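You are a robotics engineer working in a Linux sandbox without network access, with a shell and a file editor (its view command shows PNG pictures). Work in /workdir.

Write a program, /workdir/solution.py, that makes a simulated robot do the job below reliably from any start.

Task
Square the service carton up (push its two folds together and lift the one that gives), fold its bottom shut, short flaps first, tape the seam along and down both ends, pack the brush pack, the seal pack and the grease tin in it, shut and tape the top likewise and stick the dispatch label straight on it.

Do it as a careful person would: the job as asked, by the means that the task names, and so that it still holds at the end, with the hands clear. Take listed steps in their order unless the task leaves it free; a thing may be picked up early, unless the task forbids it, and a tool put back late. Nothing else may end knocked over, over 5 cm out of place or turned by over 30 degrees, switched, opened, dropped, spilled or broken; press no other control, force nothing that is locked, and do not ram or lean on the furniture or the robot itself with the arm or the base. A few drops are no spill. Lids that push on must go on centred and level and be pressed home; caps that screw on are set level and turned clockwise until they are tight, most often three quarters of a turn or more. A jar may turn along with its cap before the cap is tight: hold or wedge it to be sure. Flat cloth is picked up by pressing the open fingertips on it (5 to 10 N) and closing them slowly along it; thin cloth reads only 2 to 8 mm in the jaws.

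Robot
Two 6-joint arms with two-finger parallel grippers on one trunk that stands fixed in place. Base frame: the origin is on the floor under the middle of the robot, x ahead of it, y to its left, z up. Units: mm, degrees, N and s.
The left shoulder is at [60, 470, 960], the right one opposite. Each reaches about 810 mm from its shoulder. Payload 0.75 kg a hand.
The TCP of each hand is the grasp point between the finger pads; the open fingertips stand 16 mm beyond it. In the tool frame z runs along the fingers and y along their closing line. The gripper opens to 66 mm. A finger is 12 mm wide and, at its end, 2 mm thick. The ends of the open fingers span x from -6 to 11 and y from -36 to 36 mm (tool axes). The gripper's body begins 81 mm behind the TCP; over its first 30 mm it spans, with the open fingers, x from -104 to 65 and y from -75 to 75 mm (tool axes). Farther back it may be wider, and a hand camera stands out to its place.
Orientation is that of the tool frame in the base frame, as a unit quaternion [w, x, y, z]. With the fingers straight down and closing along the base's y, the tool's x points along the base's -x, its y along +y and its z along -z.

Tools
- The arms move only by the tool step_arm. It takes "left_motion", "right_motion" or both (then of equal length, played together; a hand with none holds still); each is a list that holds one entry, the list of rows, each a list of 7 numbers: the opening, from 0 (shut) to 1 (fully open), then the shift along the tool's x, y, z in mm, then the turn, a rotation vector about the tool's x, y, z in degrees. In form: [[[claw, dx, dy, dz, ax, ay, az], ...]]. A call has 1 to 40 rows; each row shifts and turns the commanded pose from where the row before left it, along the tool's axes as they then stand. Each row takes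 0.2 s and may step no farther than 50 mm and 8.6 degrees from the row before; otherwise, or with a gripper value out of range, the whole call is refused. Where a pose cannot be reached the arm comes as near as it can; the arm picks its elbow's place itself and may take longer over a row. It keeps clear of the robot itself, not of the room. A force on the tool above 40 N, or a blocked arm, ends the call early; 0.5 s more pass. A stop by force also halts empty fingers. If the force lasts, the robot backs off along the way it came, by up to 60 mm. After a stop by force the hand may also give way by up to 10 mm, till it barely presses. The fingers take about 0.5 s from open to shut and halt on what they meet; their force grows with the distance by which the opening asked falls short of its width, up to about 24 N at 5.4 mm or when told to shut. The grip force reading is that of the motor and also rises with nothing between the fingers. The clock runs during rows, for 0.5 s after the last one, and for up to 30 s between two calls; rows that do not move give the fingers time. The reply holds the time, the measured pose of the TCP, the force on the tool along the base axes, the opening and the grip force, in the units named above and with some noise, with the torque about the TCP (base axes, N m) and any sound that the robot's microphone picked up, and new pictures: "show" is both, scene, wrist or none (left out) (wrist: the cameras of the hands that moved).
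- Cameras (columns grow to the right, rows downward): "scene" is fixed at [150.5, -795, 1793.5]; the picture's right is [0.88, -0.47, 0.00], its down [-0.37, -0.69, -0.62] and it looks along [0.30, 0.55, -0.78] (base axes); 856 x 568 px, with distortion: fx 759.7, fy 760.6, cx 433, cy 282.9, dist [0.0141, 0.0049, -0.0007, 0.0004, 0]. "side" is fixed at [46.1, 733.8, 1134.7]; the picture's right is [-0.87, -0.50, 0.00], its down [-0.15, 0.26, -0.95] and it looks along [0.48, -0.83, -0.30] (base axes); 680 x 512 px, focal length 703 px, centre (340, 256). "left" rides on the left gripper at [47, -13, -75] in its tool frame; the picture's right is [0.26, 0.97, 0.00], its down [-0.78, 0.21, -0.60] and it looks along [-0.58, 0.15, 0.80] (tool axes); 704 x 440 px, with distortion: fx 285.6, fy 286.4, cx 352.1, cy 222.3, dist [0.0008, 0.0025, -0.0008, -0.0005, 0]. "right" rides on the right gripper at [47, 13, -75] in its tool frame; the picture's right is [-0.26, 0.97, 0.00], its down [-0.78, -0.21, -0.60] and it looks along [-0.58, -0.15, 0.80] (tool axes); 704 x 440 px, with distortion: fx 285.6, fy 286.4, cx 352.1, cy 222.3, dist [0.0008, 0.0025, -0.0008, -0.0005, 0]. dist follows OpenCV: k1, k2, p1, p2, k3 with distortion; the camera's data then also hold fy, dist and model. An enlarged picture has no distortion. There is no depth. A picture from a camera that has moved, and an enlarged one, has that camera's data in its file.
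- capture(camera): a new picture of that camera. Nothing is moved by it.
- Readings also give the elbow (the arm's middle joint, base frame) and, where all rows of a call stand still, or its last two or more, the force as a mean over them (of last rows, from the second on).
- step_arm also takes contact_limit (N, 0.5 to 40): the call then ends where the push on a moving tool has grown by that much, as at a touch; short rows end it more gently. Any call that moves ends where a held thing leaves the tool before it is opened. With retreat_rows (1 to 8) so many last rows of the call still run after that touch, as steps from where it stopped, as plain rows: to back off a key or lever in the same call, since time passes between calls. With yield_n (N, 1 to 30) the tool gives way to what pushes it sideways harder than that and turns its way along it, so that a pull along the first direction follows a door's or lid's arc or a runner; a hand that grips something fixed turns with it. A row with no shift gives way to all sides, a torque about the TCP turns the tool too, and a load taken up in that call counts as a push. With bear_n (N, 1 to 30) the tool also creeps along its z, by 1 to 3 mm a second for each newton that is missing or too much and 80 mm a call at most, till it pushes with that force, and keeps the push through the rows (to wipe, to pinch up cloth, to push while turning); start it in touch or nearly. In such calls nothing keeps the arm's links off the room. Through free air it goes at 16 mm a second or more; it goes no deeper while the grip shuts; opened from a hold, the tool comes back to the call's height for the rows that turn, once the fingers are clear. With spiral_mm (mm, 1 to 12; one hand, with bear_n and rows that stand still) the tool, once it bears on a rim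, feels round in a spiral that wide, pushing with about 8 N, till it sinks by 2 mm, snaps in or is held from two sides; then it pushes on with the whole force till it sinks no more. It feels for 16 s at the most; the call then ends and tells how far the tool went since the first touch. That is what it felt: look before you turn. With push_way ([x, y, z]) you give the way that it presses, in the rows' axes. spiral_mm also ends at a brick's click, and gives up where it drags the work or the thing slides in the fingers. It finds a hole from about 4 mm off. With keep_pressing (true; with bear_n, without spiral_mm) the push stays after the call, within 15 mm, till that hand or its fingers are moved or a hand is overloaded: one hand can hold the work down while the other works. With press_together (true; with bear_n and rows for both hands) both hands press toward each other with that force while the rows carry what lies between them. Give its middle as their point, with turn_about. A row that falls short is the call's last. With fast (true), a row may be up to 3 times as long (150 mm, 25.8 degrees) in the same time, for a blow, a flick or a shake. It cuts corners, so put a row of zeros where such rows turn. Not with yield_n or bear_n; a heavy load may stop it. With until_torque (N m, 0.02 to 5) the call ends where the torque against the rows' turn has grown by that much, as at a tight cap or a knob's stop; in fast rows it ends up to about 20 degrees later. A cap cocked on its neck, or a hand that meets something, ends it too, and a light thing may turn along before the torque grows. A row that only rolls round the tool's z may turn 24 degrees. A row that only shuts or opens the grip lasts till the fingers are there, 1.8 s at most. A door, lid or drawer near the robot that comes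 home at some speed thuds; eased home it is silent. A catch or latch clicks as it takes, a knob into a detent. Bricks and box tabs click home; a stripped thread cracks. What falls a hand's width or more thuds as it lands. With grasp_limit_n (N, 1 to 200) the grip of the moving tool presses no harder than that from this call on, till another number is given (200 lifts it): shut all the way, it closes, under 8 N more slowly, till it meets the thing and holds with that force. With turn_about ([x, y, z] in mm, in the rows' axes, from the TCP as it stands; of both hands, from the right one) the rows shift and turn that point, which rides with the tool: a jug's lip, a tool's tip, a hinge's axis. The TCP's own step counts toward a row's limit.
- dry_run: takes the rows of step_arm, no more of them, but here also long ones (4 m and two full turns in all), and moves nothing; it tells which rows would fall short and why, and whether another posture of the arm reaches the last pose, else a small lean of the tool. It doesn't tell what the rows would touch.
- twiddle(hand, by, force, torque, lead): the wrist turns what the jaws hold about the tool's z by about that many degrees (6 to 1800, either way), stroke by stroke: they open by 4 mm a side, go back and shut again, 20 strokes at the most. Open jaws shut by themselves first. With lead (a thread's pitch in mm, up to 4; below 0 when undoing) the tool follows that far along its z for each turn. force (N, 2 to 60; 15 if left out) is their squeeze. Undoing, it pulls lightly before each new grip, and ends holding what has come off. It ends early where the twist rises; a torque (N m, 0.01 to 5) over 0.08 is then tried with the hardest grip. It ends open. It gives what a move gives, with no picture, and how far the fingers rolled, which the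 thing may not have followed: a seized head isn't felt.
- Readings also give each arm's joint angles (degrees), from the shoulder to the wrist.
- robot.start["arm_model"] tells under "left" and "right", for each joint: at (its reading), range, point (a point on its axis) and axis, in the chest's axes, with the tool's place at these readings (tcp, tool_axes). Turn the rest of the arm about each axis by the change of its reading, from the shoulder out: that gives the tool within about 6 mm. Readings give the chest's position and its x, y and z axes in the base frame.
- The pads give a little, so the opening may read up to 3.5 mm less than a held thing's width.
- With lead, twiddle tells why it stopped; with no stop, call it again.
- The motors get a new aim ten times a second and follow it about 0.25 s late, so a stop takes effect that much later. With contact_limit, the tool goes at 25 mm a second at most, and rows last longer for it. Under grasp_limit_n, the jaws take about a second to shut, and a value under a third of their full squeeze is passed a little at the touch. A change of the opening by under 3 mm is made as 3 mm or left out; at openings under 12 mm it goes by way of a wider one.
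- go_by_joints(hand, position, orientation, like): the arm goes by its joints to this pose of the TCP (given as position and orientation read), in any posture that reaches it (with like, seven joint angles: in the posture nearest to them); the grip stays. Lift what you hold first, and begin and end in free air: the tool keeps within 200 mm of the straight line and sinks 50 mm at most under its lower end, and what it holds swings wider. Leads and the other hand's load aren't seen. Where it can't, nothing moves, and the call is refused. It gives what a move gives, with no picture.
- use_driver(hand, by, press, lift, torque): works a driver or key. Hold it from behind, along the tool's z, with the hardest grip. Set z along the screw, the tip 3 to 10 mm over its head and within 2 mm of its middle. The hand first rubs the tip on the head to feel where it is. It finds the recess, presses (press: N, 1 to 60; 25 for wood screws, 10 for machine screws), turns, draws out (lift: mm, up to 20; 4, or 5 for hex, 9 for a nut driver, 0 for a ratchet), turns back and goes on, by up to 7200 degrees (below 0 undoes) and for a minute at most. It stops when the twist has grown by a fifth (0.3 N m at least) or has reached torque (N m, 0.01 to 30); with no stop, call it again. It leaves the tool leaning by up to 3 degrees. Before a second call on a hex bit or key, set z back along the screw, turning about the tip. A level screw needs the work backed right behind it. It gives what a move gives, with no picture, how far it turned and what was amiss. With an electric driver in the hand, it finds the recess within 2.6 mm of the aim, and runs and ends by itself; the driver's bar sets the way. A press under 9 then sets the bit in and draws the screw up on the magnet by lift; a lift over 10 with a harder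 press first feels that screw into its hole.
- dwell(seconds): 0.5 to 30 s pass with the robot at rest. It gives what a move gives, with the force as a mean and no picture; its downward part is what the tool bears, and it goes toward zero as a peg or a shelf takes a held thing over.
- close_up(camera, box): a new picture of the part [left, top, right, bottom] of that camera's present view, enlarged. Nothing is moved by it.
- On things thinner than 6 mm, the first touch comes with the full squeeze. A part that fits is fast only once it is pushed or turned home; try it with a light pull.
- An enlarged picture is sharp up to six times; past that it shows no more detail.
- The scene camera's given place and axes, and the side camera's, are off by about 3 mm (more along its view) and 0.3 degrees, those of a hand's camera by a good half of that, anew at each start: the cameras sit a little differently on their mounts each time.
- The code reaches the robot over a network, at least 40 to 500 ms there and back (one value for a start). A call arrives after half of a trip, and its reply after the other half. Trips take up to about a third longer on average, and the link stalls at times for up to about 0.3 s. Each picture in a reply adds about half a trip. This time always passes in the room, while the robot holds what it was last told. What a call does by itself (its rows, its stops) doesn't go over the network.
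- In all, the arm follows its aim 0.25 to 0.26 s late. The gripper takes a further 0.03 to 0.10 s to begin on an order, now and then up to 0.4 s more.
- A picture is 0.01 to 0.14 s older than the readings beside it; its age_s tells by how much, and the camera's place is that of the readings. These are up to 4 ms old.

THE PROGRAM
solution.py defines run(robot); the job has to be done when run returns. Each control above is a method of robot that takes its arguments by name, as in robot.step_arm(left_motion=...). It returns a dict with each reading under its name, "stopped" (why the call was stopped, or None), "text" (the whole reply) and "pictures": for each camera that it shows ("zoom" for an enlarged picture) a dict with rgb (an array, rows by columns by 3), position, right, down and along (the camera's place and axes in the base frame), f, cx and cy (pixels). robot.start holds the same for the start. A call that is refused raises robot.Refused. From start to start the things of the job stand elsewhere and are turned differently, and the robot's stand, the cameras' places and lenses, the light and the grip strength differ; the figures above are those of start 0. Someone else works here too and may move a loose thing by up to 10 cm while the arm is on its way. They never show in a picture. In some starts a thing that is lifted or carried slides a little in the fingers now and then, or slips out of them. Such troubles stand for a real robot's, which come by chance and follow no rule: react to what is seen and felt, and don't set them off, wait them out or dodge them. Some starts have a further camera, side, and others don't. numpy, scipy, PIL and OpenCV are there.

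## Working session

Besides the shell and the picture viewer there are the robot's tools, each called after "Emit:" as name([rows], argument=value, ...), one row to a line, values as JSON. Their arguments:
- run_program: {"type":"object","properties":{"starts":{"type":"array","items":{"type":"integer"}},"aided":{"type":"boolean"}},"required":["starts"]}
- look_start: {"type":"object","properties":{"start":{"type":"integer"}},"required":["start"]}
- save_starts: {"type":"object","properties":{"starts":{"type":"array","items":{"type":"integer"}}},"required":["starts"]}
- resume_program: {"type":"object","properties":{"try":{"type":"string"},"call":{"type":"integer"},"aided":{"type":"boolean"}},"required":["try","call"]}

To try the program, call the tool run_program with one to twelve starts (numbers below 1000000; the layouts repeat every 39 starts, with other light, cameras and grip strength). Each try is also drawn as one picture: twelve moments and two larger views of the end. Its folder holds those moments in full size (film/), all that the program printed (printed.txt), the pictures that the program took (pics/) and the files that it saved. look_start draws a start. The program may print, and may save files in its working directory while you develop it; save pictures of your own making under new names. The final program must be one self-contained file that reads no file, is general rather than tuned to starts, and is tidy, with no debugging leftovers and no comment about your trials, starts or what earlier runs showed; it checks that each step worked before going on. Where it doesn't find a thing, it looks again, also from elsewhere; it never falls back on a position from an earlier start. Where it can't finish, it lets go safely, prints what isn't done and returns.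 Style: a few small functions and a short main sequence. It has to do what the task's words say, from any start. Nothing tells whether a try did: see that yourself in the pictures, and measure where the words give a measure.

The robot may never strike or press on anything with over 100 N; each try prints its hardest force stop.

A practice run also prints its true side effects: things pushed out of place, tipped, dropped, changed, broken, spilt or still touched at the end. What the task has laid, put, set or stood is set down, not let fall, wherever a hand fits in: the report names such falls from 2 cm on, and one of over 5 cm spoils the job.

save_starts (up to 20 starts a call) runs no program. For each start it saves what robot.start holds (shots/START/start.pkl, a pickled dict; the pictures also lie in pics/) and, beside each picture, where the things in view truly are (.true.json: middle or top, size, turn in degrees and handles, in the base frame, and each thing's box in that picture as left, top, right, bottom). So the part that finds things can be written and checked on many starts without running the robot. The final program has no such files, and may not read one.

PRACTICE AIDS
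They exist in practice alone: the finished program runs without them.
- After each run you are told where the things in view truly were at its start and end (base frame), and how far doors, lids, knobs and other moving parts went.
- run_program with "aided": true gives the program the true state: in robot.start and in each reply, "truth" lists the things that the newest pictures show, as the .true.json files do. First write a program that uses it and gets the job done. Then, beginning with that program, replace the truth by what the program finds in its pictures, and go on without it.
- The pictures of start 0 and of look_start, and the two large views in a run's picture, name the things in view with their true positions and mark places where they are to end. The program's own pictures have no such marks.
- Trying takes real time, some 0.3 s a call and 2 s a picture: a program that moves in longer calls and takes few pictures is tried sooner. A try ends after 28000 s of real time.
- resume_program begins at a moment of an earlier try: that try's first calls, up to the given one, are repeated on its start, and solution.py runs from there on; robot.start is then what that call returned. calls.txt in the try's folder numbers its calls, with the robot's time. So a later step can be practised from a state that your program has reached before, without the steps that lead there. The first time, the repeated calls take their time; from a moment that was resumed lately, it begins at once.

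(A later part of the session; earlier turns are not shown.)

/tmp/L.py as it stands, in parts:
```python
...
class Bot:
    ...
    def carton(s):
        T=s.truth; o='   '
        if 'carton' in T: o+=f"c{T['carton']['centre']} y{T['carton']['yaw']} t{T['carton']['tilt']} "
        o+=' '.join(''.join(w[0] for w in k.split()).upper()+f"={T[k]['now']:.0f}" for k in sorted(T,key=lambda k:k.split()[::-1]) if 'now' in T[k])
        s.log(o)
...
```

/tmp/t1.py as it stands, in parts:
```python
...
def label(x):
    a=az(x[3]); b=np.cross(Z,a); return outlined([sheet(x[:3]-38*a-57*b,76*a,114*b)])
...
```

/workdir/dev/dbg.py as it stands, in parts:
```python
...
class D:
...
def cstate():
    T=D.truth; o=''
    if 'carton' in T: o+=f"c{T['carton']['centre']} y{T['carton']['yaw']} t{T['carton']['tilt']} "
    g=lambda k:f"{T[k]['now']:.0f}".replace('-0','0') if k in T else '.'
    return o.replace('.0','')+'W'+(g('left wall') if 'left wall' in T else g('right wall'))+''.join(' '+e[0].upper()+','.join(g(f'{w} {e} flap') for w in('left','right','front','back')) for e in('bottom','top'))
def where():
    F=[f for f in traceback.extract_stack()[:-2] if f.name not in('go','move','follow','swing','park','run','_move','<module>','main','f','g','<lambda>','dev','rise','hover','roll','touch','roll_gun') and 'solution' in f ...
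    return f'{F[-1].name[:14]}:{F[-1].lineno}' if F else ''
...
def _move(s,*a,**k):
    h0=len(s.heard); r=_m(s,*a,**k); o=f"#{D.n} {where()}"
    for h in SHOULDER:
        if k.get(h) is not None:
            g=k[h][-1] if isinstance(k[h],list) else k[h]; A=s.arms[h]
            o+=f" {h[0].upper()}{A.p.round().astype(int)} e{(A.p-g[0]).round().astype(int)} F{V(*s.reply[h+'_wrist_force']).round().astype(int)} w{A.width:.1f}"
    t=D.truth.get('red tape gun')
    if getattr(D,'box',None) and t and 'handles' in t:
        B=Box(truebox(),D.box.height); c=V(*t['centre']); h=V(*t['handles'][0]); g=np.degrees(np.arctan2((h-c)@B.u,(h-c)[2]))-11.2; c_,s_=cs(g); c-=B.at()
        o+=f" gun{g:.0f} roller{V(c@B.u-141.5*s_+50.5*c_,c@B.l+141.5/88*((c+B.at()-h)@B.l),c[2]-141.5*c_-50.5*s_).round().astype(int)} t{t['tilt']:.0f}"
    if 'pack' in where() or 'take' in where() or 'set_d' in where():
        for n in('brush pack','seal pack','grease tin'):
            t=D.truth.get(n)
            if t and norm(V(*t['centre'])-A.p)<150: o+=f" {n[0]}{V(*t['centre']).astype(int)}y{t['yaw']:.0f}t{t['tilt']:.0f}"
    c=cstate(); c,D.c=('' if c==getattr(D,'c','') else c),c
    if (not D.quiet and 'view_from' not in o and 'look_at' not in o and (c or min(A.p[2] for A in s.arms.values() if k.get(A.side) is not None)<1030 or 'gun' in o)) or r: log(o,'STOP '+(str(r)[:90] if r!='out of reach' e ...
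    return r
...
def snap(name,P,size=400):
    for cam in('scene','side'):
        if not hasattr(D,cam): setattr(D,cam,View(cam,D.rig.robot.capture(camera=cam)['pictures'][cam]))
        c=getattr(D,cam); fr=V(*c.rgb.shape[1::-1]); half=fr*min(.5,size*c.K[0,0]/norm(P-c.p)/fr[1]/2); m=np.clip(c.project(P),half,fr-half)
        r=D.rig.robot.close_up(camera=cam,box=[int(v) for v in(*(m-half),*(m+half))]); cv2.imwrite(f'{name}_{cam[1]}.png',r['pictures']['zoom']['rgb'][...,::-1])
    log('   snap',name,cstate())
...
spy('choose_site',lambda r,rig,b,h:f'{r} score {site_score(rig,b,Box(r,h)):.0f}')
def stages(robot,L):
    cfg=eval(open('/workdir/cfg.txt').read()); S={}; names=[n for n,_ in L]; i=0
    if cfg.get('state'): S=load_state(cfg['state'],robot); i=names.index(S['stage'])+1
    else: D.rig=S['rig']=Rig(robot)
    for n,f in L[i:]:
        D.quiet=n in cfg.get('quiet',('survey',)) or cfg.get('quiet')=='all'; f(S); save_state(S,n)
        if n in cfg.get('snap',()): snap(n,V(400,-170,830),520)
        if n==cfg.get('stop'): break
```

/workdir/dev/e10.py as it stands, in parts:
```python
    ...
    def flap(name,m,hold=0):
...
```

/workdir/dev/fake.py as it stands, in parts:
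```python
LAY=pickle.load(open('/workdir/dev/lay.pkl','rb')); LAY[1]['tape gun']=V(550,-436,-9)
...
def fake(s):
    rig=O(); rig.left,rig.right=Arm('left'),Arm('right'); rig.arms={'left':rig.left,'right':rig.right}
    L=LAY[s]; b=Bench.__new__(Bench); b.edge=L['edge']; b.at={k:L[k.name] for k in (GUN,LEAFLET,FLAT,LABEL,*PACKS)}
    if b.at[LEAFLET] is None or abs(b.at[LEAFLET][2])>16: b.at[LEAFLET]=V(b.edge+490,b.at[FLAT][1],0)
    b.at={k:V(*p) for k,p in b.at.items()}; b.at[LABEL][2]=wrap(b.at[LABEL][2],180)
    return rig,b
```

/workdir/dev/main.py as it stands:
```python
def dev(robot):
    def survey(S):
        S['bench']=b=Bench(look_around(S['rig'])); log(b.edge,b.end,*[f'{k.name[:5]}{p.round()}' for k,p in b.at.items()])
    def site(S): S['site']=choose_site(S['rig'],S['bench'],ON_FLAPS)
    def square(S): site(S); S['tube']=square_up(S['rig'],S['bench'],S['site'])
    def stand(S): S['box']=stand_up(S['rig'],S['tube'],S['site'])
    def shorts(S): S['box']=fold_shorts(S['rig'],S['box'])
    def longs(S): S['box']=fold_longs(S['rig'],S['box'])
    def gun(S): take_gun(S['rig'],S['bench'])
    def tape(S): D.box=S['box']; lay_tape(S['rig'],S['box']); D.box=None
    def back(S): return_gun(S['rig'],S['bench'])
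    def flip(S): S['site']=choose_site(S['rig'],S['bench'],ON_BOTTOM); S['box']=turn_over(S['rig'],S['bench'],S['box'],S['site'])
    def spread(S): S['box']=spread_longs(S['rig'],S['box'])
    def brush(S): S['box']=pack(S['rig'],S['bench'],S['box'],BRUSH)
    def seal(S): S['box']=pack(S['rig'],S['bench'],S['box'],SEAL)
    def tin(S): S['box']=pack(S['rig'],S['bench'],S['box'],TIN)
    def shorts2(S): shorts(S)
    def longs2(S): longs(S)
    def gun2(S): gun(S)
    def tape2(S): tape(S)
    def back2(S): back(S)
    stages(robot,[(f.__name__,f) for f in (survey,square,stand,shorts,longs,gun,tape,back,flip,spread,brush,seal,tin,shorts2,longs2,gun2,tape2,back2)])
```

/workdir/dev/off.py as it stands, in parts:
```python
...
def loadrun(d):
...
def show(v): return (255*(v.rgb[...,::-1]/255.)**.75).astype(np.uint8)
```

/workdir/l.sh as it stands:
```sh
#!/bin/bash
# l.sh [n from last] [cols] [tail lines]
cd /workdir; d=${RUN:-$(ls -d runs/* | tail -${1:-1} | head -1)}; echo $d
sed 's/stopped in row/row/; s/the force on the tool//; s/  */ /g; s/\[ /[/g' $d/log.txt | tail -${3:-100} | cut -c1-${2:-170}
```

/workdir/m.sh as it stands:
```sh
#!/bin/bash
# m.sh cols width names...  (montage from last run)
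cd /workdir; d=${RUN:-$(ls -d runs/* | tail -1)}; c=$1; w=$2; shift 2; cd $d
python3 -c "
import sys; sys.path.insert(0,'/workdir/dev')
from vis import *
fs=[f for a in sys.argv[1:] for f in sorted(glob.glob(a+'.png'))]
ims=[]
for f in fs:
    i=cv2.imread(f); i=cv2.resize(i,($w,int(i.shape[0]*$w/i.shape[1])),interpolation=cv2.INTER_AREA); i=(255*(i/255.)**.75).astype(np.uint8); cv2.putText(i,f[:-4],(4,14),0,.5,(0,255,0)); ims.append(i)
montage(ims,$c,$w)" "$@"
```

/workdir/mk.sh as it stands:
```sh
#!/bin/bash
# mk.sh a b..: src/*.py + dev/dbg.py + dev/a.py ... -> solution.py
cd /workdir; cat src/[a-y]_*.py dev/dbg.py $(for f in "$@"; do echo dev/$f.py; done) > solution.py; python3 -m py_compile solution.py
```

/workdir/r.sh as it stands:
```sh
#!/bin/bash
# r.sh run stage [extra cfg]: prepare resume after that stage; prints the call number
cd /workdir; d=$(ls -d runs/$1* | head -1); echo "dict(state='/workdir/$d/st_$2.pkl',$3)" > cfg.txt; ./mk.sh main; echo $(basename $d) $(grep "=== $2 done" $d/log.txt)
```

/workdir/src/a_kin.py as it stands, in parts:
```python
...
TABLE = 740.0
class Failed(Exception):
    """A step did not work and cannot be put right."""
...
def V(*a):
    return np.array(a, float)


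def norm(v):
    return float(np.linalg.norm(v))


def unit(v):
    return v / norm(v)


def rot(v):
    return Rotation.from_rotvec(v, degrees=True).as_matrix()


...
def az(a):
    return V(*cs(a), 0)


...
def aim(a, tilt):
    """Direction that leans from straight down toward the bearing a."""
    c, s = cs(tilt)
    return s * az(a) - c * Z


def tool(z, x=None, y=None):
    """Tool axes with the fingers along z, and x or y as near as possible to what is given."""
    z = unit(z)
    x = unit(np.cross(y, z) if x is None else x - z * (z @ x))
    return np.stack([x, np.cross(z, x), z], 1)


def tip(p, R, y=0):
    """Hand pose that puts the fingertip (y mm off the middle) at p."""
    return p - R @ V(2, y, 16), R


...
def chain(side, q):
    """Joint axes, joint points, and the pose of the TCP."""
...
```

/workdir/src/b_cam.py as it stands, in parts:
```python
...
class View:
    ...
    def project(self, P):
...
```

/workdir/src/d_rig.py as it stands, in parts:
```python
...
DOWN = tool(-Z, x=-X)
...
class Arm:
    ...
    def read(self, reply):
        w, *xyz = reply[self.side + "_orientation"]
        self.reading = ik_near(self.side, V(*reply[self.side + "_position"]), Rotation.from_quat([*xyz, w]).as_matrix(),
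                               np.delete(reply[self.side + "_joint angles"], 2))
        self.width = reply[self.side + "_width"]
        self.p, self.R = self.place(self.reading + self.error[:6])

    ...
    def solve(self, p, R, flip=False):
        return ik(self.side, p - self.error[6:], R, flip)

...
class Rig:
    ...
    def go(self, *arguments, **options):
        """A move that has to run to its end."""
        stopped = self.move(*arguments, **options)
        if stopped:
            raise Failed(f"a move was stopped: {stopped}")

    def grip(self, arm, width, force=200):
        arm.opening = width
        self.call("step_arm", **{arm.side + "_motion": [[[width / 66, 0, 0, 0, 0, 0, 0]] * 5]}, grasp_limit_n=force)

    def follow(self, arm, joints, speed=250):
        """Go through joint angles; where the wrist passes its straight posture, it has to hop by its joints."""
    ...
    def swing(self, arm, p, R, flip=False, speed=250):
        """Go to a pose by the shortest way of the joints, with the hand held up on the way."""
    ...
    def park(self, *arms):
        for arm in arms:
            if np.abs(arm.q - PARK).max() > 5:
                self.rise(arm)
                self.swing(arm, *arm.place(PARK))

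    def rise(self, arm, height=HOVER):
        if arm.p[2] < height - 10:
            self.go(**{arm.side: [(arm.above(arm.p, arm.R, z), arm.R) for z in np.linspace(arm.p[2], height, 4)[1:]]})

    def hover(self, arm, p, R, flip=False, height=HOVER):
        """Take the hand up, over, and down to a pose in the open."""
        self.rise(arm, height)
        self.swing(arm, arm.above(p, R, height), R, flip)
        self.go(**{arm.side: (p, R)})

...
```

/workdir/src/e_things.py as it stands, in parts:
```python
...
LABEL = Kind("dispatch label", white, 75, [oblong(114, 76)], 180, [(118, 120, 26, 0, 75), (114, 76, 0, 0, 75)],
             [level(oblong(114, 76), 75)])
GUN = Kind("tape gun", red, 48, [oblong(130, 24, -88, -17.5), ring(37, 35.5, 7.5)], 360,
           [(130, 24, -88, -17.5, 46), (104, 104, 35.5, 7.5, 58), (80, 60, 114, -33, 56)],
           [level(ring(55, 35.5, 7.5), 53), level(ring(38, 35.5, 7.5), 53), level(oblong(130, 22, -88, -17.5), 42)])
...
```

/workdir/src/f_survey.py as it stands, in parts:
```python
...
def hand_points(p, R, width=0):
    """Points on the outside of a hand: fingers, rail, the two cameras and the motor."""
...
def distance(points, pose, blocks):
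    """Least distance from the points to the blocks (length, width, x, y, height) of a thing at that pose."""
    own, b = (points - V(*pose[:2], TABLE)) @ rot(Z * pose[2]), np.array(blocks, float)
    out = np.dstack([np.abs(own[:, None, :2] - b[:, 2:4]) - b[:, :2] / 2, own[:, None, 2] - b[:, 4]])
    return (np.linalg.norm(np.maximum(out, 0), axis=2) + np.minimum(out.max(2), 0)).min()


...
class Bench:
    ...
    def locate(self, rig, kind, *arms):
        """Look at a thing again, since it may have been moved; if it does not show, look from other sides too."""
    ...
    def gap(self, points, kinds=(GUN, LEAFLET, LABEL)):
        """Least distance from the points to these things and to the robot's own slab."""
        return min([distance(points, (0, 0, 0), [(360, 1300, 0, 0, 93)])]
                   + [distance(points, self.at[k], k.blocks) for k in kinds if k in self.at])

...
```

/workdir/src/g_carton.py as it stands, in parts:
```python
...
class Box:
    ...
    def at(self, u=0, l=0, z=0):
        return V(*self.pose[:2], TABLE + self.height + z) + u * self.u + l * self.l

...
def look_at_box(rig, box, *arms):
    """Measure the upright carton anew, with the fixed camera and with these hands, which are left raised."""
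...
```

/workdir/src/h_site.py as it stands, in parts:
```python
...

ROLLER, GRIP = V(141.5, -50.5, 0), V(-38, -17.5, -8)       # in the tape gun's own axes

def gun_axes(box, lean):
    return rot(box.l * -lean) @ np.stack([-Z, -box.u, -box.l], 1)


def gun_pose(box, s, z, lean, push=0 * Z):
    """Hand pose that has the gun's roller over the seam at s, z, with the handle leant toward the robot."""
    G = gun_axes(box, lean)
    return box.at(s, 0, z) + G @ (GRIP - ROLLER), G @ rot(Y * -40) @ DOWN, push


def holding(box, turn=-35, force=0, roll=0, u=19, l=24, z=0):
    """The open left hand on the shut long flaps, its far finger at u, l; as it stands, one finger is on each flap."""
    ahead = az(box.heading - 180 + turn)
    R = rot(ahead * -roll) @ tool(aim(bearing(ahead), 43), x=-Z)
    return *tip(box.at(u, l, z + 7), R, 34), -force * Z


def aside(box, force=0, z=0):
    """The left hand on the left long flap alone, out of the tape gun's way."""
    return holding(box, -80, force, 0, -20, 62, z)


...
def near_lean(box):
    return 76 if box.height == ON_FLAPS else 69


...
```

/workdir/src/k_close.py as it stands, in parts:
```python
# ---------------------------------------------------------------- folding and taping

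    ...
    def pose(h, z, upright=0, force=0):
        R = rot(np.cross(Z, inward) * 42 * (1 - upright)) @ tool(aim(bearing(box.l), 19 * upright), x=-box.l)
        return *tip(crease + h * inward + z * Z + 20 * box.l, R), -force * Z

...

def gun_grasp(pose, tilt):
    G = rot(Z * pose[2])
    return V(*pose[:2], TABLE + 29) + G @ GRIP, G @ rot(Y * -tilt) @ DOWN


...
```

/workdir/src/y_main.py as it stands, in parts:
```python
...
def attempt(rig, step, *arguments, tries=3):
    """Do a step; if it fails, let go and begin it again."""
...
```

```bash
cd /workdir; ./l.sh 1 130 50 | sed 's/ R\[[^]]*\]//; s/F\[[^]]*\]//; s/ c\[.*//'; ./m.sh 3 560 'a_*' 'c_*'
```

```text
runs/088_start1
#566 lay_tape:1557 e[-2 -1 -2]  w22.0 gun75 roller[-313 -265 122] t3
#567 lay_tape:1559 e[1 -1 4]  w22.0 gun0 roller[-104 -183 48] t86 
#568 lay_tape:1564 e[0 1 -4]  w22.0 gun-4 roller[-128 -12 33] t86 
#574 lay_tape:1566 e[1 0 -13]  w22.0 gun-5 roller[-146 -11 -27] t86 
#575 lay_tape:1567 e[0 1 2]  w22.0 gun-4 roller[-144 -8 -13] t87 
#576 lay_tape:1568 e[7 -7 8]  w24.8 gun11 roller[-124 -5 -14] t88 heard: rip 
#577 lay_tape:1568 e[0 -1 13]  w22.7 gun1 roller[-149 14 -10] t94 
#578 lay_tape:1569 e[0 1 -8]  w22.7 gun0 roller[-106 11 21] t93 
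#584 lay_tape:1566 e[1 1 -2]  w22.7 gun-0 roller[-161 13 -24] t94 heard: snap 
#585 lay_tape:1567 e[1 0 -1]  w22.7 gun-0 roller[-156 14 -22] t94 
#586 lay_tape:1568 e[11 -8 6]  w24.5 gun9 roller[-125 10 -20] t95 heard: rip 
#587 lay_tape:1568 e[0 -2 11]  w22.9 gun2 roller[-152 27 -14] t99 
#588 lay_tape:1569 e[1 1 -9]  w22.9 gun1 roller[-108 25 18] t98 
EXC Failed('end') [('stages', 1552), ('tape2', 1590), ('tape', 1580), ('lay_tape', 1570)]
```

View /tmp/m.png

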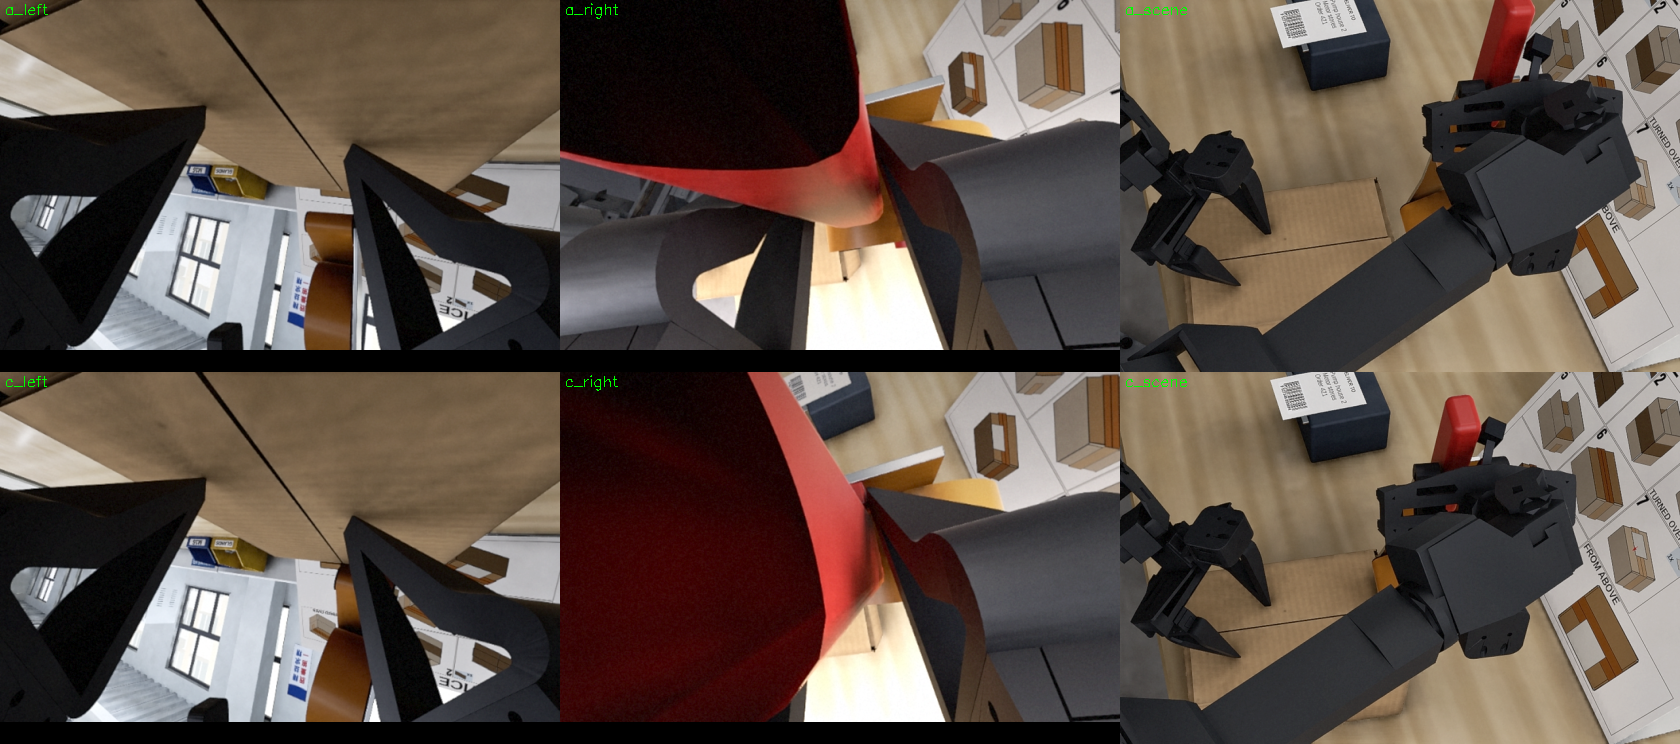

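```bash
cd /workdir
python3 - <<'E'
s=open('src/h_site.py').read()
a=s.index('def gun_pose'); b=s.index('def holding')
s=s[:a]+'''def gun_hold(askew=0):
    """The hand's axes in those of the gun, whose handle may sit askew in the jaws by some degrees."""
    return rot(Z * -askew / 2) @ rot(Y * (-37 - askew)) @ DOWN


def gun_pose(box, s, z, lean, push=0 * Z, askew=0):
    """Hand pose that has the gun's roller over the seam at s, z, with the handle leant toward the robot."""
    G = gun_axes(box, lean)
    return box.at(s, 0, z) + G @ (GRIP - ROLLER), G @ gun_hold(askew), push


'''+s[b:]
s=s.replace("V(141.5, -50.5, 0), V(-38","V(135.5, -50.5, 0), V(-38")
open('src/h_site.py','w').write(s)
s=open('src/k_close.py').read()
a=s.index('def gun_grasp')
open('src/k_close.py','w').write(s[:a].replace("folding and taping","folding"))
open('src/k_tape.py','w').write('''# ---------------------------------------------------------------- taping

def gun_grasp(pose, askew):
    G = rot(Z * pose[2])
    return V(*pose[:2], TABLE + 29) + G @ GRIP, G @ gun_hold(askew)


def take_gun(rig, bench):
    right = rig.right
    p, R = gun_grasp(bench.locate(rig, GUN, right), -2)
    right.opening = 50
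    rig.hover(right, p + 70 * Z, R)
    rig.go(60, right=(p, R))
    rig.grip(right, 0)
    rig.go(100, right=(p + 90 * Z, R))
    if abs(right.width - 22) > 4:
        raise Failed("the tape gun is not in the hand")


def return_gun(rig, bench):
    right = rig.right
    p, R = gun_grasp(bench.at[GUN], 1)
    rig.swing(right, p + 300 * Z, R, speed=150)
    rig.go(100, right=(p + 25 * Z, R))
    rig.go(30, right=(p, R))
    rig.grip(right, 50)
    rig.go(80, right=(p + 80 * Z, R))


class Pass:
    """One pass of the tape gun over the carton. The tape is heard to rip off the roll as it is laid, and to snap."""

    def __init__(self, rig, box):
        self.rig, self.box, self.width, self.askew = rig, box, rig.right.width, 0

    def roll(self, speed, *goals, touching=True):
        """Take the gun through goals of gun_pose; tells what was heard on the way."""
        self.rig.heard = ""
        self.rig.go(speed, 25, touching, right=[gun_pose(self.box, *goal, askew=self.askew) for goal in goals])
        return self.rig.heard

    def turn(self, s, z, lean, flip):
        """Turn the gun about its roller, which stays where it is, into the other posture of the wrist."""
        arm, roller = self.rig.right, gun_hold(self.askew).T @ (ROLLER - GRIP)
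        q0, q1, joints = arm.q, arm.solve(*gun_pose(self.box, s, z, lean, askew=self.askew)[:2], flip), []
        for k in np.linspace(0, 1, 41)[1:]:
            q = q0 + k * (q1 - q0)
            for _ in range(6):
                axes, points, p, R = chain("right", q)
                p = p + R @ roller
                miss = self.box.at(s, 0, z) - arm.error[6:] - p
                q[:3] += np.degrees(np.linalg.solve(np.cross(axes, p - points)[:3].T, miss))
            joints.append(q)
        self.rig.follow(arm, joints, 200)

    def far_end(self):
        """Dab the tape on. A steady push would only twist the gun in the jaws, which even the dab does a little."""
        right = self.rig.right
        self.rig.rise(right)
        p, R, _ = gun_pose(self.box, -100, 50, 0)
        self.rig.swing(right, p - 170 * self.box.l, R, speed=120)
        self.roll(100, (-150, 40, -4), (-150, 0, -2), touching=False)
        for depth in (36, 43, 50, 57):
            self.roll(40, (-147, -24, -2), touching=False)
            heard = self.roll(140, (depth - 123, -24, -2)) + self.roll(60, (-130, -22, -2))
            self.askew = np.clip(9 * (right.width - self.width), 0, 11)
            if "rip" in heard:
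                break
        self.roll(50, (-133, 24, -3), (-108, 27, -3), touching=False)
        return "rip" in heard

    def along(self):
        rig, box = self.rig, self.box
        self.roll(30, (-106, 20, -3), touching=False)
        heard = self.roll(30, (-103, 13, -3), (-99, 13, -3, -18 * Z), (-25, 13, -3, -18 * Z))
        rig.go(80, left=[holding(box), holding(box, z=30), aside(box, z=30), aside(box, z=4)])
        rig.go(40, left=aside(box, 18))
        heard += self.roll(40, (25, 13, -3, -17 * Z), (104, 13, -3, -12 * Z), (108, 44, 0))
        return heard

    def near_end(self):
        lean = near_lean(self.box)
        self.turn(108, 44, lean - 10, True)
        self.roll(60, (140, 34, lean - 8), (142, 0, lean), touching=False)
        self.roll(30, (136, -10, lean), touching=False)
        heard = self.roll(60, (108, -10, lean))
        heard += self.roll(30, (104, -32, lean))
        return heard

    def cut(self):
        heard = self.roll(60, (104, -34, 58))
        heard += self.roll(60, (102, -34, 50))
        heard += self.roll(60, (100, -34, 44))
        self.roll(60, (150, -30, 44), (150, 60, 45))
        self.turn(150, 60, 0, False)
        self.roll(100, (100, 90, 0), touching=False)
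        return heard


def lay_tape(rig, box):
    """Roll the tape up the far end, along the seam and down the near end, and cut it there."""
    one = Pass(rig, box)
    one.far_end(), one.along(), one.near_end(), one.cut()
    rig.go(80, left=[aside(box), aside(box, z=50)])


''')
E
./r.sh 084 gun2 "snap=('tape2',)"
```

```text
084_start1 === gun2 done call=565 t=1714
```

Emit:
resume_program(try="084_start1", call=565, aided=true)

```text
start 1: the program ran to its end; ended at 1798 s after 37 calls; force stops 0; side effects: none; picture: runs/089_start1/film.png
truly, at the start (base frame, mm): service carton middle [435.0, -66.0, 742.0], turned -100.0 degrees; brush pack middle [335.0, 120.0, 755.0], turned 16.0 degrees; service carton inside top [391.0, -59.0, 818.0], turned -100.0 degrees; seal pack middle [433.0, 399.0, 753.0], turned -142.0 degrees; grease tin middle [553.0, 334.0, 757.0], turned 23.0 degrees; dispatch label middle [525.0, 218.0, 815.0], turned -91.0 degrees; label feeder middle [551.0, 217.0, 777.0], turned -91.0 degrees; service carton front bottom flap middle [348.0, -51.0, 742.0], turned to 0.0 degrees (shut 90.0, open 0.0); service carton back bottom flap middle [322.0, -199.0, 751.0], turned to 0.0 degrees (shut 90.0, open 0.0); service carton left bottom flap middle [358.0, -17.0, 748.0], turned to 0.0 degrees (shut 90.0, open 0.0); service carton back wall middle [410.0, -214.0, 751.0], turned to 178.0 degrees (shut 90.0, open 0.0); service carton left wall middle [441.0, -32.0, 748.0], turned to 2.0 degrees (shut 90.0, open 0.0); service carton right bottom flap middle [320.0, -234.0, 744.0], turned to -0.0 degrees (shut 90.0, open 0.0); service carton right wall middle [404.0, -249.0, 744.0], turned to 2.0 degrees (shut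 90.0, open 0.0); service carton front top flap middle [523.0, -81.0, 742.0], turned to 0.0 degrees (shut 90.0, open 0.0); service carton left top flap middle [525.0, -46.0, 748.0], turned to 0.0 degrees (shut 90.0, open 0.0)
truly, at the end (base frame, mm): service carton middle [409.0, -49.0, 792.0], turned -5.0 degrees; dispatch label middle [525.0, 218.0, 815.0], turned -91.0 degrees; service carton front top flap middle [406.0, -87.0, 843.0], turned to 90.3 degrees (shut 90.0, open 0.0); red tape gun middle [561.0, -437.0, 769.0], turned -7.0 degrees; service carton left top flap middle [330.0, -119.0, 839.0], turned to 90.0 degrees (shut 90.0, open 0.0); service carton back top flap middle [401.0, -165.0, 843.0], turned to 90.2 degrees (shut 90.0, open 0.0); service carton right top flap middle [477.0, -133.0, 839.0], turned to 90.0 degrees (shut 90.0, open 0.0); service carton left wall middle [292.0, -116.0, 792.0], turned to 89.0 degrees (shut 90.0, open 0.0); service carton back wall middle [397.0, -203.0, 792.0], turned to 91.0 degrees (shut 90.0, open 0.0); service carton right wall middle [515.0, -136.0, 792.0], turned to 89.0 degrees (shut 90.0, open 0.0); cable gland middle [815.0, -578.0, 761.0], turned -80.0 degrees; label feeder middle [551.0, 217.0, 777.0], turned -91.0 degrees; cable gland middle [835.0, -624.0, 761.0], turned -53.0 degrees; cable gland middle [875.0, -588.0, 761.0], turned -68.0 degrees; parts bin middle [865.0, -600.0, 780.0], turned -90.0 degrees; carton leaflet middle [806.0, -110.0, 873.0], turned -92.0 degrees
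truly, parts that move: service carton front bottom flap turns from 90 (shut) to 0 (open) degrees: 0 at the start, 0 to 0 on the way, 0 at the end; service carton back bottom flap turns from 90 (shut) to 0 (open) degrees: 0 at the start, 0 to 0 on the way, 0 at the end; service carton left bottom flap turns from 90 (shut) to 0 (open) degrees: 0 at the start, 0 to 0 on the way, 0 at the end; service carton back wall turns from 90 (shut) to 0 (open) degrees: 178 at the start, 91 to 178 on the way, 91 at the end; service carton left wall turns from 90 (shut) to 0 (open) degrees: 2 at the start, 2 to 89 on the way, 89 at the end; service carton right bottom flap turns from 90 (shut) to 0 (open) degrees: -0 at the start, -0 to -0 on the way, -0 at the end; service carton right wall turns from 90 (shut) to 0 (open) degrees: 2 at the start, 2 to 89 on the way, 89 at the end; service carton front top flap turns from 90 (shut) to 0 (open) degrees: 0 at the start, 0 to 90.3 on the way, 90.3 at the end
```

```bash
cd /workdir; ./l.sh 1 150 50 | sed 's/F\[[^]]*\]//'
```

```text
runs/089_start1
#566 far_end:1302 R[513 -452 1048] e[-2 -1 -2]  w22.0 gun75 roller[-313 -265 122] t3 c[403, -53, 792] y-7 t90 W89 B.,.,.,. T90,90,90,90
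#567 far_end:1304 R[513 -310 1072] e[1 -1 3]  w22.0 gun-0 roller[-102 -173 53] t89 
#568 far_end:1305 R[589 -143 1002] e[1 3 -16]  w22.0 gun-4 roller[-147 -1 -15] t89 
#569 far_end:1307 R[585 -145 994] e[1 1 1]  w22.0 gun-3 roller[-147 0 -23] t89 
#570 far_end:1308 R[530 -144 1001] e[6 -5 8]  w23.9 gun7 roller[-123 -4 -23] t90 heard: rip 
#571 far_end:1308 R[567 -146 1008] e[0 -2 13]  w22.1 gun0 roller[-137 6 -15] t92 
#572 far_end:1312 R[549 -138 1034] e[1 3 -9]  w22.1 gun-3 roller[-108 5 15] t91 
#573 along:1317 R[548 -143 1037] e[1 -1 0]  w22.1 gun-2 roller[-110 2 16] t91 
#574 along:1318 R[464 -135 1031] e[-2 -3 2]  w22.0 gun-4 roller[-20 -6 12] t90 heard: rip, rip, rip 
#575 along:1319 L[391 -66 868] e[-1 0 -1]  w65.7 gun-4 roller[-20 -6 12] t90 
#576 along:1320 L[390 -65 862] e[-1 1 -3]  w65.5 gun-4 roller[-19 -6 12] t90 
#577 along:1321 R[323 -117 1067] e[-2 -2 5]  w22.0 gun2 roller[104 -6 44] t90 heard: rip, rip, rip 
#578 turn:1297 R[249 -133 1061] e[-2 0 1]  w22.0 gun23 roller[110 -10 39] t100 
#580 turn:1297 R[162 -99 1004] e[1 -3 -3]  w22.0 gun59 roller[102 -9 40] t91 
#581 near_end:1327 R[112 -92 938] e[3 -2 0]  w22.0 gun69 roller[133 -7 -1] t91 
#582 near_end:1328 R[116 -91 928] e[1 0 0]  w22.0 gun69 roller[130 -6 -11] t91 
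#583 near_end:1329 R[129 -88 929] e[-14 6 1]  w22.1 gun67 roller[127 3 -17] t93 heard: rip c[408, -50, 792] y-6 t90 W89 B.,.,.,. T90,90,90,
#584 near_end:1330 R[132 -86 907] e[-16 9 1]  w22.1 gun66 roller[128 10 -40] t93 heard: rip c[409, -49, 792] y-5 t90 W89 B.,.,.,. T90,90,90,
#585 cut:1334 R[154 -91 931] e[-13 6 0]  w22.1 gun55 roller[129 2 -44] t93 heard: rip 
#586 cut:1335 R[175 -94 947] e[-13 5 -1]  w22.1 gun46 roller[128 0 -44] t92 
#587 cut:1336 R[190 -96 957] e[-14 6 -2]  w22.1 gun40 roller[130 -2 -45] t92 heard: snap 
#588 cut:1337 R[148 -96 1050] e[-4 0 -1]  w22.0 gun44 roller[159 -8 54] t91 
#589 turn:1297 R[188 -139 1071] e[0 1 2]  w22.0 gun30 roller[156 -12 54] t104 
#591 turn:1297 R[286 -109 1076] e[2 1 -2]  w22.0 gun-1 roller[159 -9 56] t88 
#592 cut:1339 R[333 -116 1109] e[0 1 0]  w22.0 gun-1 roller[112 -9 88] t89 
#593 lay_tape:1347 L[392 -63 908] e[0 2 -7]  w65.7 gun-1 roller[111 -9 88] t89 
=== tape2 done call=593 t=1781
 snap tape2 c[409, -49, 792] y-5 t90 W89 B.,.,.,. T90,90,90,90
#598 return_gun:1266 R[522 -448 1057] e[0 -1 -4]  w22.0 
#599 return_gun:1267 R[521 -444 785] e[0 4 -1]  w22.0 
#600 return_gun:1268 R[524 -449 763] e[2 -2 2]  w22.0 
#602 return_gun:1270 R[519 -446 841] e[-2 1 0]  w50.0 
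=== back2 done call=602 t=1798
```

```bash
cd /workdir
cd runs/089_start1; ls film | head -20; python3 -c "
import cv2
i=cv2.imread('film.png'); print(i.shape)
h=i.shape[0]; cv2.imwrite('/tmp/m.png', i[int(h*.58):])"
```

```text
00_1712s.png
01_1712s.png
02_1712s.png
03_1782s.png
04_1782s.png
05_1782s.png
06_1782s.png
07_1782s.png
08_1782s.png
09_1798s.png
10_1798s.png
11_1798s.png
(1000, 1280, 3)
```

View /tmp/m.png

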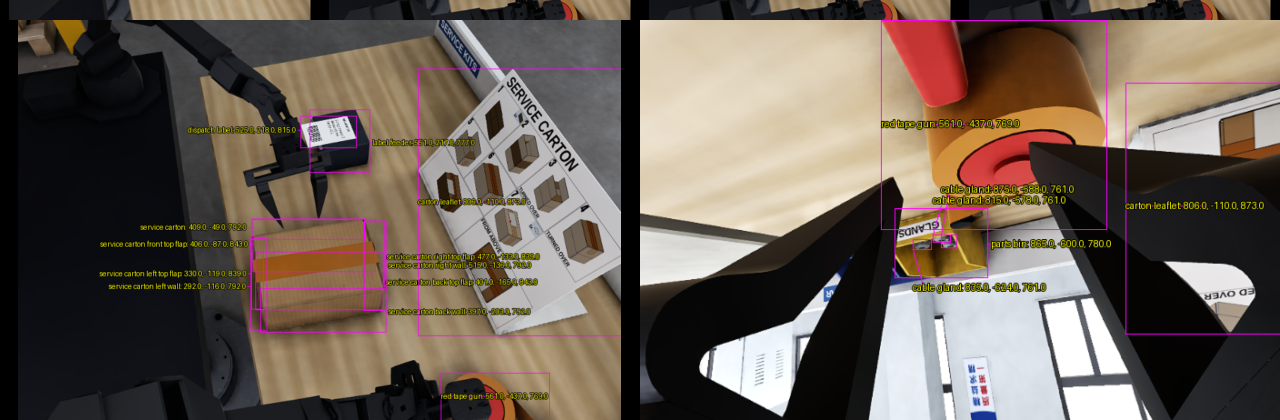

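```bash
cd /workdir; cat > /tmp/a.py <<'E'
exec(open('dev/off.py').read())
import glob
vs=loadrun(glob.glob('runs/062_start2')[0])
t=vs[0].seen
print([k for k in t]); print(t.get('carton leaflet'))
L=t['carton leaflet']; c=V(*L['centre'])
best=sorted(vs,key=lambda v:-(unit(c-v.p)@v.R[:,2])*1000/norm(c-v.p))
print([(v.name,round(norm(c-v.p))) for v in best[:4]])
cv2.imwrite('/tmp/m.png',np.hstack([cv2.resize(v.rgb[...,::-1],(880,550)) for v in best[:2]]))
E
python3 /tmp/a.py
```

```text
Traceback (most recent call last):
  File "/tmp/a.py", line 4, in <module>
    t=vs[0].seen
      ^^^^^^^^^^
AttributeError: 'list' object has no attribute 'seen'
```

View /tmp/m.png

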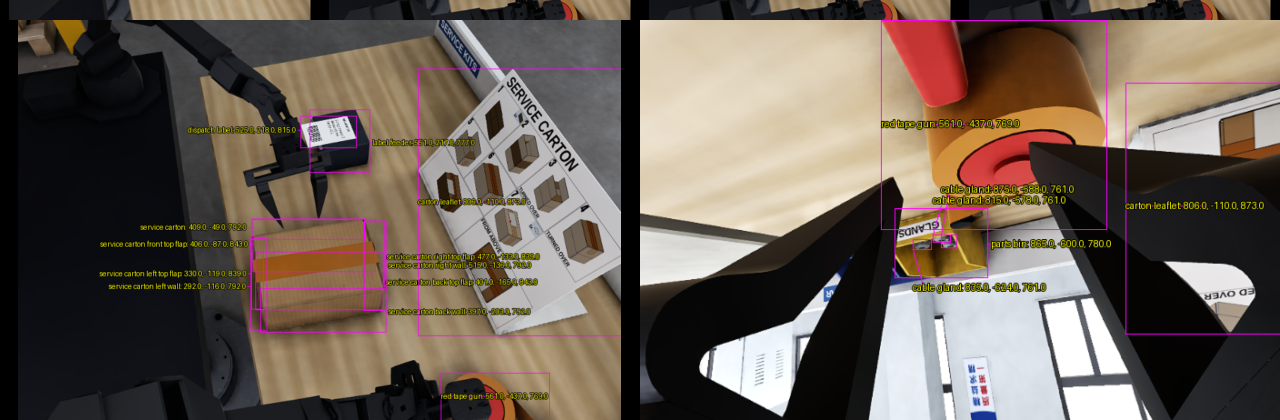

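```bash
cd /workdir; cat dev/off.py dev/fake.py dev/dry.py; python3 - <<'E'
import cv2,glob
f=sorted(glob.glob('runs/089_start1/pics/*'))[:6]; print(f)
E
ls start0/pics
```

```text
import pickle,sys,time,glob
for f in sorted(glob.glob('/workdir/src/[a-z]_*.py')): exec(open(f).read())
np.set_printoptions(precision=1,suppress=True,linewidth=200)
def draw(v,model,x,col=(0,255,0),im=None,s=1):
    if im is None: im=cv2.resize((255*(v.rgb[...,::-1]/255.)**.75).astype(np.uint8),None,fx=s,fy=s)
    E,F=model(x)
    for a,b in E:
        P=a+(b-a)*np.linspace(0,1,int(norm(b-a)/6)+2)[:,None]; P=P[~hidden(v.p,P,F)&((P-v.p)@v.R[:,2]>30)]
        for u in v.project(P)*s+(s-1)/2: cv2.circle(im,(int(round(u[0])),int(round(u[1]))),1,col,-1)
    return im
def montage(ims,cols,w,out='/tmp/m.png'):
    h=max(int(i.shape[0]*w/i.shape[1]) for i in ims); o=np.zeros((h*((len(ims)+cols-1)//cols),w*cols,3),np.uint8)
    for k,i in enumerate(ims):
        hh=int(i.shape[0]*w/i.shape[1]); o[k//cols*h:k//cols*h+hh,k%cols*w:k%cols*w+w]=cv2.resize(i,(w,hh),interpolation=cv2.INTER_AREA)
    cv2.imwrite(out,o)
def loadrun(d):
    L,seen,err=pickle.load(open(d+'/views.pkl','rb')); out=[]
    for k in L:
        p,R=k['given']; K=k['K']
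        v=View(k['name'],dict(rgb=cv2.imdecode(k['jpg'],1)[...,::-1],f=K[0,0],fy=K[1,1],cx=K[0,2],cy=K[1,2],dist=k['dist'],position=p,right=R[:,0],down=R[:,1],along=R[:,2]),k['q']).correct(err)
        v.tag,v.n,v.truth,v.seen=k['tag'],k['n'],k['truth'],k['seen']; out.append(v)
    if 'left wood' not in err:
        for n in list(err): err[n+' wood']=wood_tone([v for v in out if v.name==n])
        [v.correct(err) for v in out]
    return out,seen,err
def show(v): return (255*(v.rgb[...,::-1]/255.)**.75).astype(np.uint8)
LAY=pickle.load(open('/workdir/dev/lay.pkl','rb')); LAY[1]['tape gun']=V(550,-436,-9)
class O: pass
def fake(s):
    rig=O(); rig.left,rig.right=Arm('left'),Arm('right'); rig.arms={'left':rig.left,'right':rig.right}
    L=LAY[s]; b=Bench.__new__(Bench); b.edge=L['edge']; b.at={k:L[k.name] for k in (GUN,LEAFLET,FLAT,LABEL,*PACKS)}
    if b.at[LEAFLET] is None or abs(b.at[LEAFLET][2])>16: b.at[LEAFLET]=V(b.edge+490,b.at[FLAT][1],0)
    b.at={k:V(*p) for k,p in b.at.items()}; b.at[LABEL][2]=wrap(b.at[LABEL][2],180)
    return rig,b
# offline ideal rig: exec after off.py and fake.py
class Dry(Rig):
    def __init__(s):
        s.heard=''; s.arms={k:Arm(k) for k in SHOULDER}; s.left,s.right=s.arms['left'],s.arms['right']; s.reply={'text':''}; s.trace=[]
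        for a in s.arms.values():
            a.reading=PARK.copy(); a.p,a.R=a.place(PARK); a.anchor(); a.width=66
            def row(p,R,push,a=a,f=a.row):
                r=f(p,R,push); s.trace.append((a.side,a.q.copy(),a.opening)); return r
            a.row=row
    def call(s,name,**k):
        if name=='go_by_joints': s.arms[k['hand']].q=np.delete(k['like'],2)
        for a in s.arms.values(): a.reading=a.q.copy(); a.p,a.R=a.place(a.q)
        return 'touch' if 'contact_limit' in k else None
    def view(s,arm): return None
    def overview(s,*a): return None
    def report(s,bench=None):
        o=''
        for side in SHOULDER:
            Q=np.array([q for h,q,_ in s.trace if h==side])
            if len(Q):
                o+=f" {side[0].upper()} slack{min(map(slack,Q)):.0f} j5min{np.abs(Q[:,4]).min():.0f} step{np.abs(np.diff(Q,axis=0)).max():.0f}"
                if bench: o+=f" gap{min(bench.gap(hand_points(*fk(side,q),w)) for h,q,w in s.trace[::2] if h==side):.0f}"
        s.trace=[]; return o
['runs/089_start1/pics/668_scene.json', 'runs/089_start1/pics/668_scene.png', 'runs/089_start1/pics/669_zoom.json', 'runs/089_start1/pics/669_zoom.png', 'runs/089_start1/pics/670_side.json', 'runs/089_start1/pics/670_side.png']
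000_left.json
000_left.png
000_right.json
000_right.png
000_scene.json
000_scene.png
000_side.json
000_side.png
```

```bash
cd /workdir; cat > /tmp/a.py <<'E'
exec(open('dev/off.py').read())
vs,t,err=loadrun('runs/062_start2')
L=t['carton leaflet']; c=V(*L['centre'])
best=sorted(vs,key=lambda v:-(unit(c-v.p)@v.R[:,2])**4*1000/norm(c-v.p))
ims=[]
for v in best[:2]:
    u=v.project(c).astype(int); im=show(v)[max(0,u[1]-130):u[1]+130,max(0,u[0]-180):u[0]+180]; ims.append(cv2.resize(im,(830,600),interpolation=cv2.INTER_CUBIC))
cv2.imwrite('/tmp/m.png',np.hstack(ims))
exec(open('dev/fake.py').read())
for s in range(39): print(s,LAY[s]['dispatch label'].round() if hasattr(LAY[s]['dispatch label'],'round') else LAY[s]['dispatch label'],end='; ')
E
python3 /tmp/a.py
```

```text
0 [540. 150.   0.]; 1 [525. 218.  -1.]; 2 [506.  -1. -17.]; 3 [544.  84.  20.]; 4 [540.  50.   0.]; 5 [521.  95.   9.]; 6 [443. -51.  -1.]; 7 [452.  76.   9.]; 8 [556. -29.   6.]; 9 [547. -24.  -1.]; 10 [468.  37.  30.]; 11 [540. 100.   0.]; 12 [505.  35.  30.]; 13 [574. -11. -21.]; 14 [533.   1.   0.]; 15 [564. 152.   7.]; 16 [540.  50.   0.]; 17 [490. 100.   0.]; 18 [512.  63.  -8.]; 19 [436.  -9.   6.]; 20 [597. 102. -12.]; 21 [494.  96. -20.]; 22 [526.  19.  -3.]; 23 [446.  27.  -8.]; 24 [417. 146. -18.]; 25 [490.  50.   0.]; 26 [602.  46. -22.]; 27 [604. -40.   3.]; 28 [564.  64.   3.]; 29 [547. -13.  -8.]; 30 [575.  96.  -4.]; 31 [418.  96.   8.]; 32 [507. 131.   3.]; 33 [490.   0.   0.]; 34 [518.  99. -11.]; 35 [490. 100.   0.]; 36 [460.  98.  -9.]; 37 [450.  47.  12.]; 38 [490. 100.   0.]; 
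```

View /tmp/m.png

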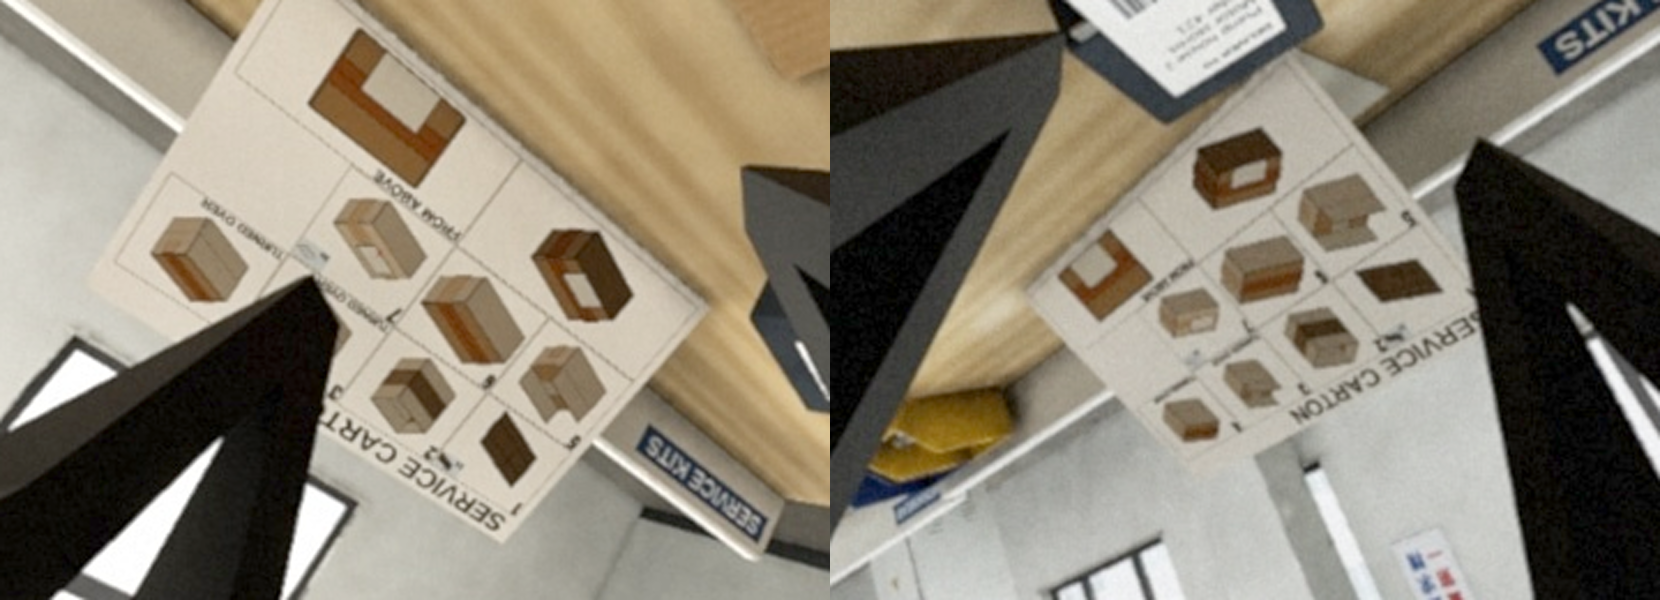

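```bash
cd /workdir
cat > src/n_label.py <<'E'
# ---------------------------------------------------------------- the label

def label_pose(edge, heading, pitch, skew):
    """The left hand with the middle of the label's near edge between its fingertips."""
    M = rot(az(heading + 90) * pitch)
    return tip(edge + 10 * az(heading), tool(M @ az(heading + skew), y=-M @ Z))


def over_box(box, back, up, pitch, skew):
    return label_pose(box.at(64 + back, 28, 2 + up), box.heading - 180, pitch, skew)


def take_label(rig, bench, box):
    """Pinch the end that overhangs the feeder and peel the label off; tells how skew the hand is to it."""
    def pose(back, up, skew):
        return label_pose(V(*at[:2], TABLE + 75 + up) - (57 + back) * az(at[2]), at[2], 15, skew)

    def room(skew):
        poses = pose(40, 0, skew), pose(0, 0, skew), pose(30, 130, skew), over_box(box, 12, 55, 15, skew), over_box(box, 0, 10, 33, skew)
        joints = [left.solve(*p, True) for p in poses]
        hand = np.r_[hand_points(*poses[0], 33), hand_points(*poses[1], 33)]
        return min(*map(slack, joints), *(-q[4] for q in joints), bench.gap(hand, ()), distance(hand, *box.room()[0]) + 30)

    left = rig.left
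    at = bench.locate(rig, LABEL, left)
    skew = max((-25, -10, -40, 5), key=lambda skew: min(room(skew), 20))
    left.opening = 33
    rig.hover(left, *pose(40, 30, skew), True)
    rig.go(50, left=[pose(35, 0, skew), pose(15, 0, skew)])
    rig.go(25, left=pose(0, 0, skew))
    rig.grip(left, 0, 8)
    rig.go(35, left=[pose(10, 25, skew), pose(30, 140, skew)])
    return skew


def thumb(box, u, z, force=0):
    """The right hand on the label, leaning away from the left one."""
    return *tip(box.at(u, 28, 2 + z), tool(aim(box.heading - 45, 22), x=-box.u)), -force * Z


def stick_label(rig, bench, box):
    """Lay the label on the left flap. Its glue holds on to the finger under it, so the right hand pins it meanwhile."""
    rig.park(rig.right)
    skew = attempt(rig, take_label, bench, box)
    rig.hover(rig.left, *over_box(box, 12, 100, 15, skew), True, TABLE + 210)
    rig.go(40, left=[over_box(box, *goal, skew) for goal in ((12, 55, 15), (4, 30, 22), (0, 10, 33))])
    snap('l1',box.at(),260)
    rig.right.opening = 0
    rig.hover(rig.right, *thumb(box, 15, 30)[:2])
    rig.go(30, right=[thumb(box, 15, 0), thumb(box, 15, 0, 12)])
    snap('l2',box.at(),260)
    rig.grip(rig.left, 8)
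    rig.go(20, left=[over_box(box, back, 12, 33, skew) for back in (5, 40)])
    snap('l3',box.at(),260)
    rig.park(rig.left)
    snap('l4',box.at(),260)
    for u, before in ((38, 15), (56, 38), (-12, 56), (-40, -12)):
        rig.go(40, right=[thumb(box, before, 0), thumb(box, before, 25), thumb(box, u, 25), thumb(box, u, 0), thumb(box, u, 0, 10)])
    rig.go(80, right=[thumb(box, -40, 0), thumb(box, -40, 60)])
    rig.park(rig.right)


E
python3 - <<'E'
s=open('dev/main.py').read()
s=s.replace("    stages(robot","    def label(S): S['box']=look_at_box(S['rig'],S['box'],S['rig'].left,S['rig'].right); stick_label(S['rig'],S['bench'],S['box']); snap('l5',S['box'].at(),260)\n    stages(robot").replace("tape2,back2)])","tape2,back2,label)])")
open('dev/main.py','w').write(s)
s=open('dev/dbg.py').read()
s=s.replace("    c=cstate(); c,D.c","    t=D.truth.get('dispatch label')\n    if t and 'label' in where(): o+=f\" lab{V(*t['centre']).astype(int)}y{t['yaw']:.0f}t{t['tilt']:.0f}\"\n    c=cstate(); c,D.c")
open('dev/dbg.py','w').write(s)
s=open('src/k_tape.py').read()
s=s.replace("(-133, 24, -3), (-108, 27, -3)","(-133, 32, -3), (-108, 34, -3)").replace("(108, -10, lean)","(111, -10, lean)").replace("(104, -32, lean)","(109, -32, lean)").replace("(104, -34, 58)","(108, -34, 58)").replace("(102, -34, 50)","(107, -34, 50)").replace("(100, -34, 44)","(105, -34, 43)")
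open('src/k_tape.py','w').write(s)
E
./r.sh 089 back2 ""
```

```text
089_start1 === back2 done call=602 t=1798
```

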